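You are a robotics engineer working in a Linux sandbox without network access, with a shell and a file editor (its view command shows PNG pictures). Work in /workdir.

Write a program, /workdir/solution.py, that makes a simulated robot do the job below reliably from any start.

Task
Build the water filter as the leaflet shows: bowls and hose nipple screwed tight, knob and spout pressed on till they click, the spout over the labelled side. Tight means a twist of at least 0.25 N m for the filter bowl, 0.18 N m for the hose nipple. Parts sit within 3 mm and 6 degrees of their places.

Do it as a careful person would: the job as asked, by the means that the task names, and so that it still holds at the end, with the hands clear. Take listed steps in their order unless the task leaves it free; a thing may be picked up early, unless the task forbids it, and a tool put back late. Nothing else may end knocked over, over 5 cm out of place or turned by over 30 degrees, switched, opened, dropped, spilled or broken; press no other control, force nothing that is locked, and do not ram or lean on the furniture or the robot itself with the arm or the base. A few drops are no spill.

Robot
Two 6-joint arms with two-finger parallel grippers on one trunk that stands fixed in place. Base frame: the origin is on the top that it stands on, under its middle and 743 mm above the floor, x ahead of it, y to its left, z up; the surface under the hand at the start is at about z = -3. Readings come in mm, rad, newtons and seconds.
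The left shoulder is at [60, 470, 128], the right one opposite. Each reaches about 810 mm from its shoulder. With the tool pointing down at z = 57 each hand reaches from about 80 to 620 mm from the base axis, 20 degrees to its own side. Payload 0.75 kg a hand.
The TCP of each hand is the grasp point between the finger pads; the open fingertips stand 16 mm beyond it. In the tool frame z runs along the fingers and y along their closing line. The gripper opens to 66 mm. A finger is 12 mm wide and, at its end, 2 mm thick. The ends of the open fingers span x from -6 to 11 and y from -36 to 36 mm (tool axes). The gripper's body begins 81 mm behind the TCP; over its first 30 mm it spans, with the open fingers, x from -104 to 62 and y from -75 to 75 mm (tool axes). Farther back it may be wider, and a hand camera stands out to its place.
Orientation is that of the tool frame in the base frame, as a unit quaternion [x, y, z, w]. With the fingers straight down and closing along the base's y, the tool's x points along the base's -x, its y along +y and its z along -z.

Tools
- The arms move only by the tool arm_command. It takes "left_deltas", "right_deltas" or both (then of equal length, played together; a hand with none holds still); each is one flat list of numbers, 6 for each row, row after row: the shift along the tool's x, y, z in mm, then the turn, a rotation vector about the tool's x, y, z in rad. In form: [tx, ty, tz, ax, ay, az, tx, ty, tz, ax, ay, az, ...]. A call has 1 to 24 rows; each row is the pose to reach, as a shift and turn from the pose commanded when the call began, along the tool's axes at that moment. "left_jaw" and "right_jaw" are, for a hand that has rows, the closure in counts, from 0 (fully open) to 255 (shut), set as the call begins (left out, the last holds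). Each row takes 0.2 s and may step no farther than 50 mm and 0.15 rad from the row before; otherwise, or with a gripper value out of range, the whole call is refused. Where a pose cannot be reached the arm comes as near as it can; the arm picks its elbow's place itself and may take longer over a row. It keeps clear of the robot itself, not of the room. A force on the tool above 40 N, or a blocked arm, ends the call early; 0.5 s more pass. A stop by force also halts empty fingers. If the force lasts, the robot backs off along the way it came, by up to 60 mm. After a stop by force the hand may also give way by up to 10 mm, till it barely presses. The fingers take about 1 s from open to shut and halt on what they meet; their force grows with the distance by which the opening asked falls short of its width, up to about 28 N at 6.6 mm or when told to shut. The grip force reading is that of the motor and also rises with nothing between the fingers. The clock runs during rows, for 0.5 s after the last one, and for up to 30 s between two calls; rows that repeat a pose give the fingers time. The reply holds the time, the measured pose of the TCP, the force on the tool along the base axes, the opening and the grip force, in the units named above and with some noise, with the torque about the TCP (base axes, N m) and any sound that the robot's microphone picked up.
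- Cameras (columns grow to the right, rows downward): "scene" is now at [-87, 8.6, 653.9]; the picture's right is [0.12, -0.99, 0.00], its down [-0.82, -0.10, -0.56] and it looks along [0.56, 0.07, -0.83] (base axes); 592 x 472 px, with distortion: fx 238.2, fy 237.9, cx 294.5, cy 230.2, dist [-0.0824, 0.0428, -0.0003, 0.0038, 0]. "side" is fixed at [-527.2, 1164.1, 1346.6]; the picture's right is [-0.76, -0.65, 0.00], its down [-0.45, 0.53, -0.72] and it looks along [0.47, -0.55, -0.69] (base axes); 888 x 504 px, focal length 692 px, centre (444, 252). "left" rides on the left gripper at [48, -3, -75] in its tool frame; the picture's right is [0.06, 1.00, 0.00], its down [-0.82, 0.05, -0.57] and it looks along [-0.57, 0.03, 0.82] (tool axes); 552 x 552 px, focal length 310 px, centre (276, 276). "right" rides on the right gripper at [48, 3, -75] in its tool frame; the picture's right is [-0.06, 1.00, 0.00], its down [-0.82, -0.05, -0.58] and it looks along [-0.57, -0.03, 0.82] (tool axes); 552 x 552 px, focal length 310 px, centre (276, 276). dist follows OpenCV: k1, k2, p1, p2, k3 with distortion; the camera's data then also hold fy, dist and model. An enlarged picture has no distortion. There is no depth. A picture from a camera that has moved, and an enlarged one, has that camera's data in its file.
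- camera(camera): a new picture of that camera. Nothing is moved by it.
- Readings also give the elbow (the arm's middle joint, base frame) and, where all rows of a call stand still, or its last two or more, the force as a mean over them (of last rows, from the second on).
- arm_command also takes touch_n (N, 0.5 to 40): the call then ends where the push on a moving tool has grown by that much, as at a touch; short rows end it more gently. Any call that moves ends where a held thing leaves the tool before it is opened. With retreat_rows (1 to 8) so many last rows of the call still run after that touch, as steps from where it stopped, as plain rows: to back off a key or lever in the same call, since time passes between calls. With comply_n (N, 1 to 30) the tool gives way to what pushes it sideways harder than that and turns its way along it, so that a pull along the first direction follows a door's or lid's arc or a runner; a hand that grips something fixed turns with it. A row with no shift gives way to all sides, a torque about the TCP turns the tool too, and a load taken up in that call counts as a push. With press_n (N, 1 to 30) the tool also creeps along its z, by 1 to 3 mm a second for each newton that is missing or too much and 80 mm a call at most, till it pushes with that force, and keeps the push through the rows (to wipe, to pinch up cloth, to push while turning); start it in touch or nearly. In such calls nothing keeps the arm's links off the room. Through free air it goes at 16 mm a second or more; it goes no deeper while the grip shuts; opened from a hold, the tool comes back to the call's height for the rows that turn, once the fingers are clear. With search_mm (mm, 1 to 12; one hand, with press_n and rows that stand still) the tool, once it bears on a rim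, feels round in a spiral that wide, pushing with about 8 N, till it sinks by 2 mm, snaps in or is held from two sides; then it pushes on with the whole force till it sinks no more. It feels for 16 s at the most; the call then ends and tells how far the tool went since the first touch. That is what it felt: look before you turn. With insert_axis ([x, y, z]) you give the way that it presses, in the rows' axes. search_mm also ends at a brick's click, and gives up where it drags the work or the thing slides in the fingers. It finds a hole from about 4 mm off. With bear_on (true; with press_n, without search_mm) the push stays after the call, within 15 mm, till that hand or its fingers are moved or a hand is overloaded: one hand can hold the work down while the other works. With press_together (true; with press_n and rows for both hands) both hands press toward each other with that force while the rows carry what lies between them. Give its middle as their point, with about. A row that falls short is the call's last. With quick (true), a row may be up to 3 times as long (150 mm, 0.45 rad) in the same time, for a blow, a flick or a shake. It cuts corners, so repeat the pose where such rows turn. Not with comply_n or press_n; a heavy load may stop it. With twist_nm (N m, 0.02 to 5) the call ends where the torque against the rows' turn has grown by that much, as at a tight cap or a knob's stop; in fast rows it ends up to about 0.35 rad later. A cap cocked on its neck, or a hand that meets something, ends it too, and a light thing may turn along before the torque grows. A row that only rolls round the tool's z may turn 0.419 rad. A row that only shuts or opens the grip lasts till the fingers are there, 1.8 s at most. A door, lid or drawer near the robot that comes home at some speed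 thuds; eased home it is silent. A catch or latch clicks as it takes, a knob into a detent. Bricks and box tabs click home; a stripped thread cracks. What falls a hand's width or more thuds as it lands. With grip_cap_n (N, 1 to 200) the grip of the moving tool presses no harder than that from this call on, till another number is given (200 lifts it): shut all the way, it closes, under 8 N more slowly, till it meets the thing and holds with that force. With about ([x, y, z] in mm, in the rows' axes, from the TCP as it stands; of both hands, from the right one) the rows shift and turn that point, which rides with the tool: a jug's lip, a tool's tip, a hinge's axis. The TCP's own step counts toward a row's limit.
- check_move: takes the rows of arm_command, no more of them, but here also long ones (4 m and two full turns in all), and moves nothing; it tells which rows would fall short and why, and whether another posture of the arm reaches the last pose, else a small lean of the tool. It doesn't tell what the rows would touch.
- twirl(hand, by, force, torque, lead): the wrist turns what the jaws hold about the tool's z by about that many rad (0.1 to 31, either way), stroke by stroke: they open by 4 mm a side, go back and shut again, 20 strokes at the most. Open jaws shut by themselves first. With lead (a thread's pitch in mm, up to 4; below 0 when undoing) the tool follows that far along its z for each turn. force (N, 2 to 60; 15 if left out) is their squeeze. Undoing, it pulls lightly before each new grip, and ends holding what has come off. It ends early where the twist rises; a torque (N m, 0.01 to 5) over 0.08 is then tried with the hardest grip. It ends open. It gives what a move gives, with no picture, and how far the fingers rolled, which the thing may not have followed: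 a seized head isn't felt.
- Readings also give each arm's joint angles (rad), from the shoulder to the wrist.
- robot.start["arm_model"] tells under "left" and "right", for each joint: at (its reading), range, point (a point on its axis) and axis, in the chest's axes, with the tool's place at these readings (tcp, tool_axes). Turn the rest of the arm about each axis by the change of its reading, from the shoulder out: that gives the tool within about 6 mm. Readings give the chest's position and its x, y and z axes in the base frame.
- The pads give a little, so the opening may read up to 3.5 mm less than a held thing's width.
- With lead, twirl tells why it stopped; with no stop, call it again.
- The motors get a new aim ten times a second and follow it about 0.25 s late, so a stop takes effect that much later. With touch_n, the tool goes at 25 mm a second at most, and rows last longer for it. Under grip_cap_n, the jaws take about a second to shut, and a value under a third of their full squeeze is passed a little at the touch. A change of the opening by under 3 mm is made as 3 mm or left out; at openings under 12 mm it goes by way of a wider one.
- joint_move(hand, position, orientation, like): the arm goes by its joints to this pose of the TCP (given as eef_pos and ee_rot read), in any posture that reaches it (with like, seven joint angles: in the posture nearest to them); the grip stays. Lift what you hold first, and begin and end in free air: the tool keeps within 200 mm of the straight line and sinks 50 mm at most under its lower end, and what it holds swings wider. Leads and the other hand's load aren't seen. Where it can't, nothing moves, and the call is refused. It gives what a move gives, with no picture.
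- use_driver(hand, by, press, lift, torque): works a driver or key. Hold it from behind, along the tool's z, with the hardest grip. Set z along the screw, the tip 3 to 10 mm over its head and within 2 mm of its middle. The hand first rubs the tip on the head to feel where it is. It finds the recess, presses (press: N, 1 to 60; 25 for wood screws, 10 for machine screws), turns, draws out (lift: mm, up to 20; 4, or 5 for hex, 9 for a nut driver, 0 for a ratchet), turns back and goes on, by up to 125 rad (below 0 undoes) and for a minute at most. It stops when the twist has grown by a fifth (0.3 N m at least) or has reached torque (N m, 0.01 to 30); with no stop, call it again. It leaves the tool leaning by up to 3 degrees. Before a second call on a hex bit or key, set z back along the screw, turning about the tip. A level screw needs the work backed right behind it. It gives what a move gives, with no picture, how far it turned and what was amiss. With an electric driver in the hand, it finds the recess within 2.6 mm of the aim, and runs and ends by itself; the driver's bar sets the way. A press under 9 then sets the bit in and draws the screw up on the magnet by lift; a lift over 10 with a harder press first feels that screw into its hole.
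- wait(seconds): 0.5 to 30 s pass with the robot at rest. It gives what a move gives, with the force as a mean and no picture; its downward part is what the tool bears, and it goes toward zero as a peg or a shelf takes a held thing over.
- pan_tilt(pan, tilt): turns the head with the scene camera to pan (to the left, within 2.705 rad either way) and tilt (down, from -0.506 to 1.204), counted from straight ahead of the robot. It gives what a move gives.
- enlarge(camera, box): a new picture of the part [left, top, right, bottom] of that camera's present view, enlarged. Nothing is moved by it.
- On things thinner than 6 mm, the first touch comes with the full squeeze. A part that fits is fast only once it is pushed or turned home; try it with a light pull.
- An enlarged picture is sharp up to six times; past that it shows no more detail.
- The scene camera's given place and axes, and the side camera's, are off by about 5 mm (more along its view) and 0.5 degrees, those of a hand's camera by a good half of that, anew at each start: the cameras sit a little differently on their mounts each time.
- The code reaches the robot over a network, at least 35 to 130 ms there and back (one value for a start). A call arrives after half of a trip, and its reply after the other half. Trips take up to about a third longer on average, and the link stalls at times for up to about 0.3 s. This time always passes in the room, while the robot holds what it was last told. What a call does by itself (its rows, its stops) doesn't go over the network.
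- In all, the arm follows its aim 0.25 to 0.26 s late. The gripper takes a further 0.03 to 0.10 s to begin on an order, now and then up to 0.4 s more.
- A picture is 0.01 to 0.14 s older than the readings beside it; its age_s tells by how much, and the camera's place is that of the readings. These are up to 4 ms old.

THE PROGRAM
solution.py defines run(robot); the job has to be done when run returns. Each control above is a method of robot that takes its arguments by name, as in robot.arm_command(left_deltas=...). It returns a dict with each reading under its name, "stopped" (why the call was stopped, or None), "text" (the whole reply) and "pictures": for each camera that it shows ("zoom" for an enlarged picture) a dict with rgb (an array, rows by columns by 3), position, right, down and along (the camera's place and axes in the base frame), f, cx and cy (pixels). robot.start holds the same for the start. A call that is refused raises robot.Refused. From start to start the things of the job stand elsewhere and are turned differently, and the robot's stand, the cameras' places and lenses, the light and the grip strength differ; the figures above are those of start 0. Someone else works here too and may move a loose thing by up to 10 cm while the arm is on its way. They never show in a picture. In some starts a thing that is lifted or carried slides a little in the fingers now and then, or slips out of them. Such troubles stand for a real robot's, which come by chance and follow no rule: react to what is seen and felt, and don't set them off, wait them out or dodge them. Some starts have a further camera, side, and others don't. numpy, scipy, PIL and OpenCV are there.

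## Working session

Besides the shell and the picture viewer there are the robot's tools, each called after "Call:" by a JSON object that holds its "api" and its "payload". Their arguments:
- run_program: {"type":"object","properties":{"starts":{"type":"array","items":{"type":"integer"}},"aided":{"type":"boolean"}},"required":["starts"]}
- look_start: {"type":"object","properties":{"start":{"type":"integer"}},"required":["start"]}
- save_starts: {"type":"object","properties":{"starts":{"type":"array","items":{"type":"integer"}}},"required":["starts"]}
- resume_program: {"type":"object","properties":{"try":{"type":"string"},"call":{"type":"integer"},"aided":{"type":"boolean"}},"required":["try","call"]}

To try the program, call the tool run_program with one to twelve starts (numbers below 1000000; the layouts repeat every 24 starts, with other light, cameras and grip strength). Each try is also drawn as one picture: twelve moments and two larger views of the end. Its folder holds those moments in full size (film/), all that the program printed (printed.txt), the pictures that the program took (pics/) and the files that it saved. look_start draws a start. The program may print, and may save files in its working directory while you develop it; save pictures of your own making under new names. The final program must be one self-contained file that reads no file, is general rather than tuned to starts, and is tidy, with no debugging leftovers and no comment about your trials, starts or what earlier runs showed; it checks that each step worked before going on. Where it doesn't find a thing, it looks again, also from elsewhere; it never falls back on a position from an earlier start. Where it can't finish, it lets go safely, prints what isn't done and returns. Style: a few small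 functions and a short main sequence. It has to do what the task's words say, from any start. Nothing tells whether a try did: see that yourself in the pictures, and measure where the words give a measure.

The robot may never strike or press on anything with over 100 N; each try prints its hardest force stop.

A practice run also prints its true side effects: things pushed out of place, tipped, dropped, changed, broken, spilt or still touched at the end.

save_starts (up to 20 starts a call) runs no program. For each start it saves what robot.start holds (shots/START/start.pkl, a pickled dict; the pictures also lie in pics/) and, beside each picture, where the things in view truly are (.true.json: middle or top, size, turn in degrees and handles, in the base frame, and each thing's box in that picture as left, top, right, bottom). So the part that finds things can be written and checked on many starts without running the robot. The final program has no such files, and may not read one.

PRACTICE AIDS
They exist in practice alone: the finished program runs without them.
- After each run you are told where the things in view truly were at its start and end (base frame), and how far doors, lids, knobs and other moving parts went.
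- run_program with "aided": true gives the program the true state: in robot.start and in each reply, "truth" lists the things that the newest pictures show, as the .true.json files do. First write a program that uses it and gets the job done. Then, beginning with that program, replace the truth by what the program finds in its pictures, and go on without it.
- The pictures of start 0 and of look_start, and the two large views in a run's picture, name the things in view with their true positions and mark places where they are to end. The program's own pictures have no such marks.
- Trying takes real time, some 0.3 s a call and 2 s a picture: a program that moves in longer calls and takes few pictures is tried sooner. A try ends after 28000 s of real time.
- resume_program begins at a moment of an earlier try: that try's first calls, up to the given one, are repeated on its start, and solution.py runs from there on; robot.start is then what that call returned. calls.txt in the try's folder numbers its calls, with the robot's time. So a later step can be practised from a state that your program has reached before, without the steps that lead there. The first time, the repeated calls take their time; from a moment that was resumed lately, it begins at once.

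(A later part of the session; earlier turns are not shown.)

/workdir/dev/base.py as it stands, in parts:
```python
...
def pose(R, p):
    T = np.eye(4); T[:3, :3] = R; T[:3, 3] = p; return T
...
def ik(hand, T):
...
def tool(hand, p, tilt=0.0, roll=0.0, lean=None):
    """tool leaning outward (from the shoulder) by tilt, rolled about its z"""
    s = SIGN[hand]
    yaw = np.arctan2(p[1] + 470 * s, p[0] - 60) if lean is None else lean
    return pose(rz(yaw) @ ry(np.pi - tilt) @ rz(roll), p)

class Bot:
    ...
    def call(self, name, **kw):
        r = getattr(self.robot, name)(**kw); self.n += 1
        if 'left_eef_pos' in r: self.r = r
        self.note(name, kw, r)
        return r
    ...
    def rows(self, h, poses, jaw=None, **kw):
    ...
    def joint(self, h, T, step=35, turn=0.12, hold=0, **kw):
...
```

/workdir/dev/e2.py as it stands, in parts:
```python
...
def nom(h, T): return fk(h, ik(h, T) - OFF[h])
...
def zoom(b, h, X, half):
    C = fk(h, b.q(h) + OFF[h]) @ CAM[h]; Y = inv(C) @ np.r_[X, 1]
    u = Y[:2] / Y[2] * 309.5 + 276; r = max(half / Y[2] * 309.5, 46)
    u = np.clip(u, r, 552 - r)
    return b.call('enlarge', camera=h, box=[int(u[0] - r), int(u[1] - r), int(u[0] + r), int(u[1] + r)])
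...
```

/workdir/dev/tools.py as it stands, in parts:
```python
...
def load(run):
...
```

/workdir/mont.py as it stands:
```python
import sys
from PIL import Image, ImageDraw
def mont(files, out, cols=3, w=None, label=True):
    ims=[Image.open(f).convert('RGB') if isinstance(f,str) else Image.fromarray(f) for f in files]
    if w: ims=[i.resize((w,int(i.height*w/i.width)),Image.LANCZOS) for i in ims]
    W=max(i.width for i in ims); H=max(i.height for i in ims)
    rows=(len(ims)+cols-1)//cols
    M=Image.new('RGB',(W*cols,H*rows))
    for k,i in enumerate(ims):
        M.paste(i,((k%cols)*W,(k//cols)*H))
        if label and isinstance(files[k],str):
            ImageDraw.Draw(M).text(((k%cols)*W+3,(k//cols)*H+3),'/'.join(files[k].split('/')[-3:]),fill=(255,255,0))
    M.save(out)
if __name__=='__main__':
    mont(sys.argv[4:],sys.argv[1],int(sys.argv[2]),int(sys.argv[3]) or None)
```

```bash
cd /workdir; python3 - <<'EOF'
import sys; sys.path.insert(0,'dev')
from tools import *
from base import *
log,P=load(4)
for e in log[1:27]:
    r=e['r']; h='left'
    T=pose(Rot.from_quat(r[h+'_ee_rot']).as_matrix(),r[h+'_eef_pos']); q=ik(h,T); qj=np.array(r[h+'_joint angles'])[[0,1,3,4,5,6]]
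    print(e['n'],np.degrees(q),'lag',np.degrees(q-ik(h,e['cmd'][h])),'jr',np.degrees(qj-q))
EOF
cd runs/004_start0/pics; python3 ../../../mont.py ../../../tmp/a.png 4 460 {047,048,049,052,053,054,061,062,065,066,070,073}_zoom.png;  python3 ../../../mont.py ../../../tmp/b.png 4 460 {074,075,080,081,084,088,091,094,097,098,100}_zoom.png 102_left.png
```

```text
1 [50.47 -1.76 97.82  0.15 84.25  0.3 ] lag [-0.35  0.1   0.21  0.15 -0.    0.3 ] jr [ 0.    0.04 -0.02 -0.03  0.04 -0.01]
2 [50.46 -1.72 97.83  0.15 84.2   0.28] lag [-0.37  0.14  0.22  0.15 -0.05  0.28] jr [ 0.02 -0.   -0.03 -0.03  0.03  0.  ]
3 [50.71 -1.34 98.09  0.13 84.58  0.39] lag [-0.37  0.26  0.23 -0.12  0.09  0.14] jr [-0.   -0.03 -0.   -0.02  0.04 -0.1 ]
4 [50.85 -1.04 98.24  0.38 84.64  0.39] lag [-0.48  0.32  0.13 -0.12 -0.1  -0.11] jr [-0.02  0.06 -0.15  0.02  0.15 -0.1 ]
5 [50.98 -0.96 98.81  0.73 84.72  0.33] lag [-0.59  0.15  0.45 -0.02 -0.27 -0.42] jr [ 0.01  0.04 -0.03 -0.05  0.07 -0.05]
6 [51.31 -0.7  99.03  1.05 84.86  0.62] lag [-0.52  0.15  0.42  0.05 -0.39 -0.38] jr [-0.03  0.02 -0.02 -0.08  0.05 -0.04]
7 [51.6  -0.23 99.    1.06 85.44  1.01] lag [-0.48  0.38  0.14 -0.19 -0.05 -0.24] jr [ 0.02 -0.05  0.13  0.02 -0.02 -0.04]
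8 [51.83 -0.12 99.42  1.44 85.37  1.19] lag [-0.5   0.23  0.31 -0.06 -0.38 -0.31] jr [-0.03  0.01 -0.12 -0.07  0.11  0.01]
9 [51.82  0.   99.94  1.86 85.54  1.23] lag [-0.75  0.11  0.58  0.11 -0.46 -0.52] jr [ 0.09 -0.   -0.02 -0.08  0.06  0.09]
10 [ 51.9   -0.02 100.08   1.66  85.54   1.33] lag [-0.42  0.33  0.96  0.16 -0.21 -0.17] jr [ 0.01  0.14 -0.09  0.06  0.18 -0.02]
11 [ 51.92   0.01 100.04   1.14  85.27   1.31] lag [-0.16  0.62  1.18 -0.11 -0.23  0.06] jr [-0.01  0.1  -0.06  0.06  0.16  0.01]
12 [51.91  0.02 99.95  0.93 84.95  1.17] lag [ 0.08  0.88  1.34 -0.07 -0.29  0.17] jr [ 0.    0.09 -0.14 -0.01  0.13  0.03]
13 [51.85  0.1  99.28  0.71 85.13  1.04] lag [ 0.27  1.21  0.92 -0.04  0.13  0.29] jr [ 0.06  0.01  0.01 -0.03 -0.04  0.05]
14 [51.64  0.06 99.    0.65 84.84  0.74] lag [0.32 1.42 0.89 0.15 0.1  0.24] jr [-0.02  0.06  0.01  0.04  0.07 -0.05]
15 [51.55 -0.4  98.86  0.23 84.36  0.6 ] lag [ 0.47  1.21  1.   -0.02 -0.14  0.35] jr [ 0.07  0.11 -0.08 -0.06  0.15 -0.02]
16 [51.2  -0.68 98.48  0.07 84.45  0.22] lag [0.38 1.18 0.87 0.07 0.21 0.22] jr [ 0.02  0.11 -0.11  0.05  0.06 -0.1 ]
17 [50.95 -0.81 98.12 -0.18 83.92 -0.11] lag [ 0.37  1.3   0.76  0.07 -0.08  0.14] jr [-0.07  0.01  0.08  0.01 -0.04 -0.  ]
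18 [50.62 -1.02 98.01 -0.28 83.77 -0.43] lag [0.29 1.34 0.9  0.22 0.02 0.07] jr [-0.02  0.04 -0.03 -0.01  0.11 -0.09]
19 [50.62 -1.13 97.76 -0.84 83.76 -0.47] lag [ 0.54  1.48  0.9  -0.09  0.26  0.28] jr [-0.02  0.04  0.05  0.03 -0.05 -0.1 ]
20 [50.75 -1.21 98.28  0.13 84.01  0.16] lag [-0.33  0.39  0.42 -0.12 -0.49 -0.09] jr [-0.04  0.01 -0.08 -0.02  0.1  -0.05]
21 [51.66 -0.61 99.39  1.02 85.07  1.07] lag [-0.42 -0.01  0.53 -0.23 -0.43 -0.18] jr [ 0.03  0.04  0.01 -0.04  0.02 -0.1 ]
22 [51.61 -0.65 99.52  0.86 84.93  1.04] lag [ 0.03  0.45  1.16  0.11 -0.06  0.29] jr [ 0.08  0.08 -0.11 -0.06  0.09 -0.06]
23 [51.71 -0.57 99.06  0.14 84.64  0.71] lag [ 0.63  1.04  1.2  -0.11  0.14  0.46] jr [-0.03 -0.    0.06  0.04  0.04 -0.14]
24 [50.86 -0.77 98.43 -0.09 84.03 -0.2 ] lag [0.29 1.33 1.07 0.16 0.04 0.05] jr [ 0.01  0.09 -0.05 -0.03 -0.04 -0.08]
25 [50.71 -1.28 97.92 -0.88 83.65 -0.37] lag [ 0.63  1.33  1.06 -0.13  0.15  0.38] jr [-0.   -0.04 -0.   -0.03  0.18 -0.03]
26 [50.68 -1.29 97.8  -0.93 83.68 -0.4 ] lag [ 0.61  1.32  0.93 -0.18  0.18  0.35] jr [ 0.02 -0.03  0.01  0.02  0.15 -0.12]
```

View /workdir/tmp/a.png

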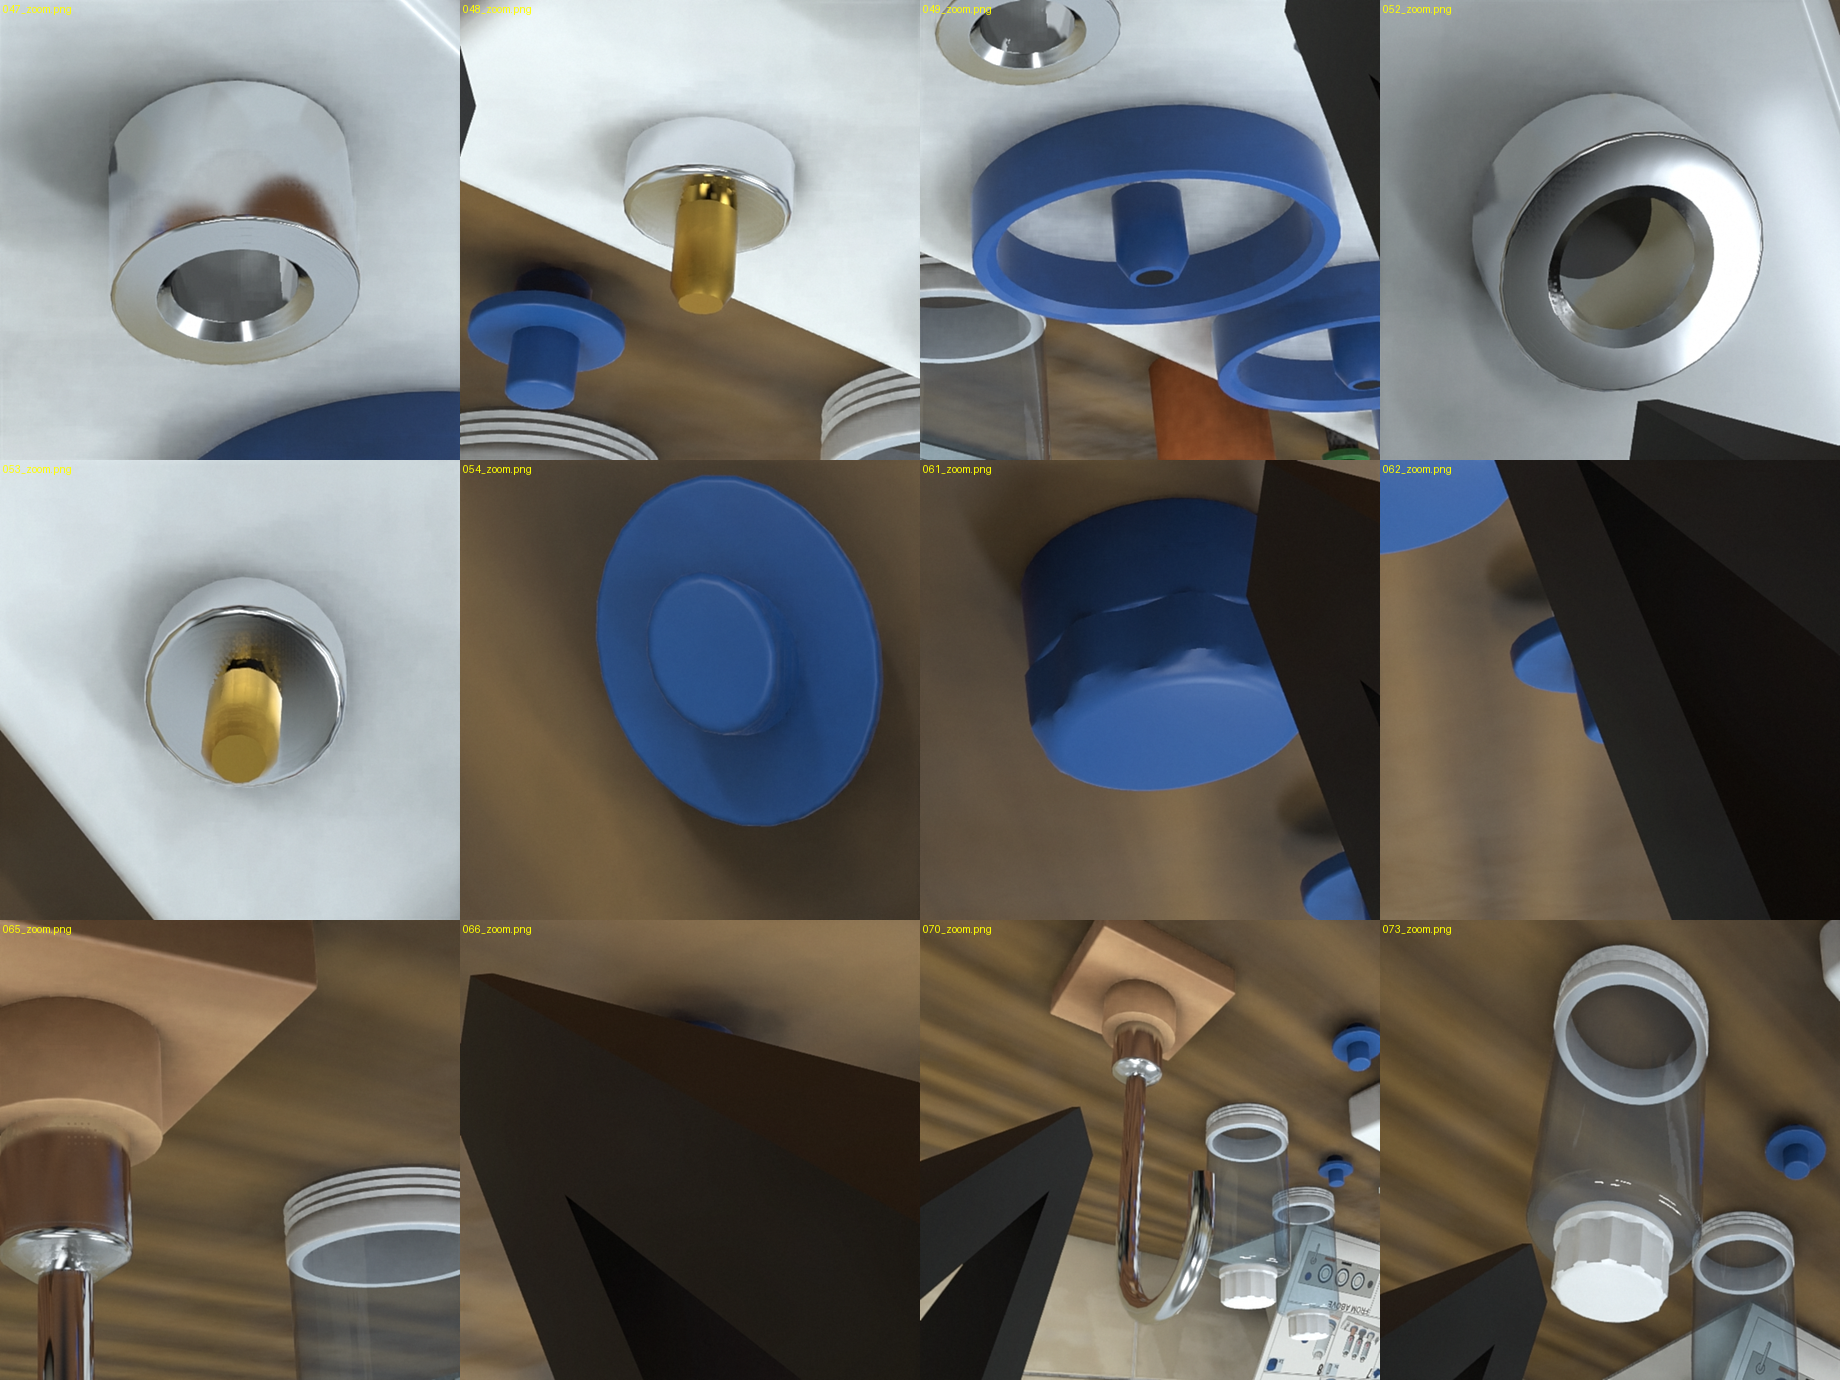

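View /workdir/tmp/b.png

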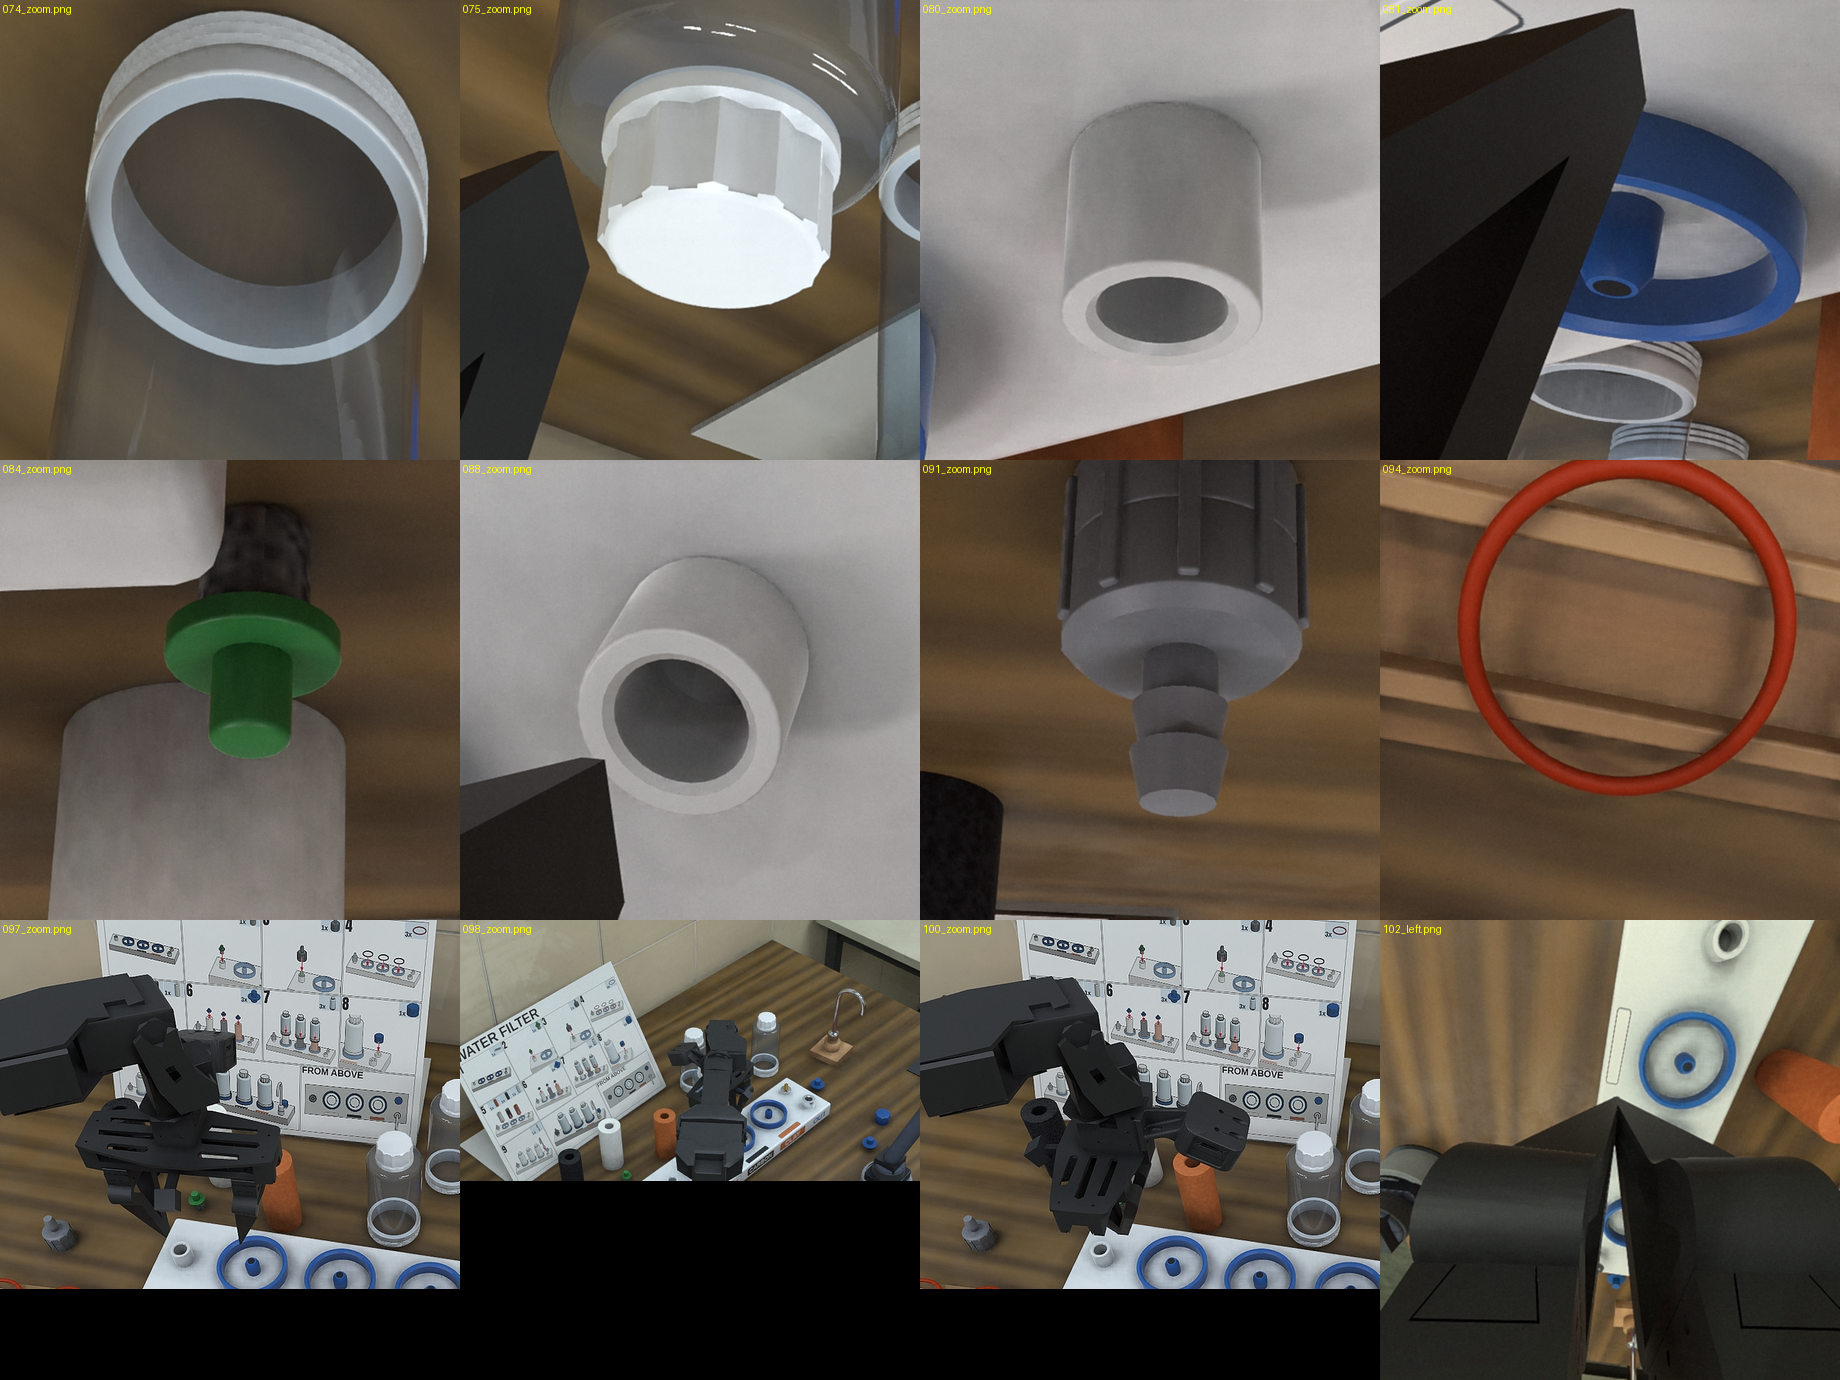

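```bash
cd /workdir
sed -n '1,/^def main/p' dev/e2.py | sed '$d' > dev/k0.py
cat > dev/e3.py <<'EOF'
def main(b):
    b.joint('left', nom('left', tool('left', [260, 100, 270], 0, 0, 0)))
    b.joint('right', nom('right', tool('right', [270, -120, 300], 0.96, 0, 1.57)), hold=2)
    for jaw in (0, 255):
        for roll in np.radians([-90, -60, -30, 0, 30, 60, 90]):
            b.joint('left', nom('left', tool('left', [260, 100, 270], 0, roll, 0)), hold=4, jaw=jaw)
            b.call('camera', camera='right')
            zoom(b, 'right', [260, 100, 300], 60)
    b.joint('right', tool('right', [250, -620, 300]))
    b.joint('left', nom('left', tool('left', [270, 110, 110], 0, np.pi/2, 0)), hold=2)
    for jaw in (255, 220, 180, 140, 100, 50, 0):
        b.rows('left', [b.cmd['left']] * 4, jaw=jaw); print(jaw, b.r['left_opening'], b.r['left_gripper_force'], b.r['t'])
        b.call('camera', camera='left'); b.call('enlarge', camera='left', box=[156, 140, 396, 380])
EOF
cat dev/base.py dev/k0.py dev/e3.py > solution.py
```

```text
(no output)
```

Call:
{"api": "run_program", "payload": {"starts": [0]}}

```text
start 0: the program ran to its end; ended at 68 s after 68 calls; force stops 0; side effects: none; picture: runs/005_start0/film.png
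truly, at the start (base frame, mm): rubber seal middle [242.0, 575.0, 16.0], turned -91.0 degrees; sediment cartridge middle [477.0, 290.0, 50.0], turned -60.0 degrees; end plug middle [95.0, -93.0, 11.0], turned -56.0 degrees; rubber seal middle [241.0, 495.0, 16.0], turned -91.0 degrees; carbon cartridge middle [475.0, 401.0, 50.0], turned -105.0 degrees; end plug middle [423.0, -52.0, 11.0], turned -90.0 degrees; rubber seal middle [239.0, 414.0, 16.0], turned -91.0 degrees; clay cartridge middle [412.0, 197.0, 50.0], turned -95.0 degrees; end plug middle [290.0, -177.0, 11.0], turned -107.0 degrees; inlet sieve middle [418.0, 310.0, 12.0], turned -73.0 degrees; filter bowl middle [416.0, 57.0, 72.0], turned -60.0 degrees; filter bowl middle [510.0, -7.0, 72.0], turned -99.0 degrees; filter bowl middle [425.0, -155.0, 72.0], turned -55.0 degrees; hose nipple middle [345.0, 463.0, 21.0], turned -108.0 degrees; filter tap knob middle [119.0, -180.0, 9.0], turned -65.0 degrees; filter spout middle [307.0, -303.0, 107.0], turned -87.0 degrees
truly, at the end (base frame, mm): rubber seal middle [242.0, 575.0, 16.0], turned -91.0 degrees; sediment cartridge middle [477.0, 290.0, 50.0], turned -60.0 degrees; end plug middle [95.0, -93.0, 11.0], turned -56.0 degrees; rubber seal middle [241.0, 495.0, 16.0], turned -91.0 degrees; carbon cartridge middle [475.0, 401.0, 50.0], turned -105.0 degrees; end plug middle [423.0, -52.0, 11.0], turned -90.0 degrees; rubber seal middle [239.0, 414.0, 16.0], turned -91.0 degrees; clay cartridge middle [412.0, 197.0, 50.0], turned -95.0 degrees; end plug middle [290.0, -177.0, 11.0], turned -107.0 degrees; inlet sieve middle [418.0, 310.0, 12.0], turned -73.0 degrees; filter bowl middle [416.0, 57.0, 72.0], turned -60.0 degrees; filter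 bowl middle [510.0, -7.0, 72.0], turned -99.0 degrees; filter bowl middle [425.0, -155.0, 72.0], turned -55.0 degrees; hose nipple middle [345.0, 463.0, 21.0], turned -108.0 degrees; filter tap knob middle [119.0, -180.0, 9.0], turned -65.0 degrees; filter spout middle [307.0, -303.0, 107.0], turned -87.0 degrees
255 0.0 21.9 57.5
220 10.0 0.1 59.2
180 19.0 0.1 60.9
140 30.0 0.0 62.6
100 40.0 0.0 64.8
50 53.0 0.0 66.5
0 66.0 0.1 68.2
```

```bash
cd /workdir; d=$(ls -d runs/* | tail -1); echo $d; cd $d/pics;  python3 - <<'EOF'
import sys; sys.path.insert(0,'/workdir/dev')
from tools import *
log,P=load(5)
R=[p['file'] for p in P if p['cam']=='right']; L=[p['file'] for p in P if p['cam']=='left']
mont([R[0],R[6],R[1],R[7],R[15],R[21],L[2],L[6],L[12],L[3],L[7],L[13]],'/workdir/tmp/a.png',3,460)
EOF
```

```text
runs/005_start0
```

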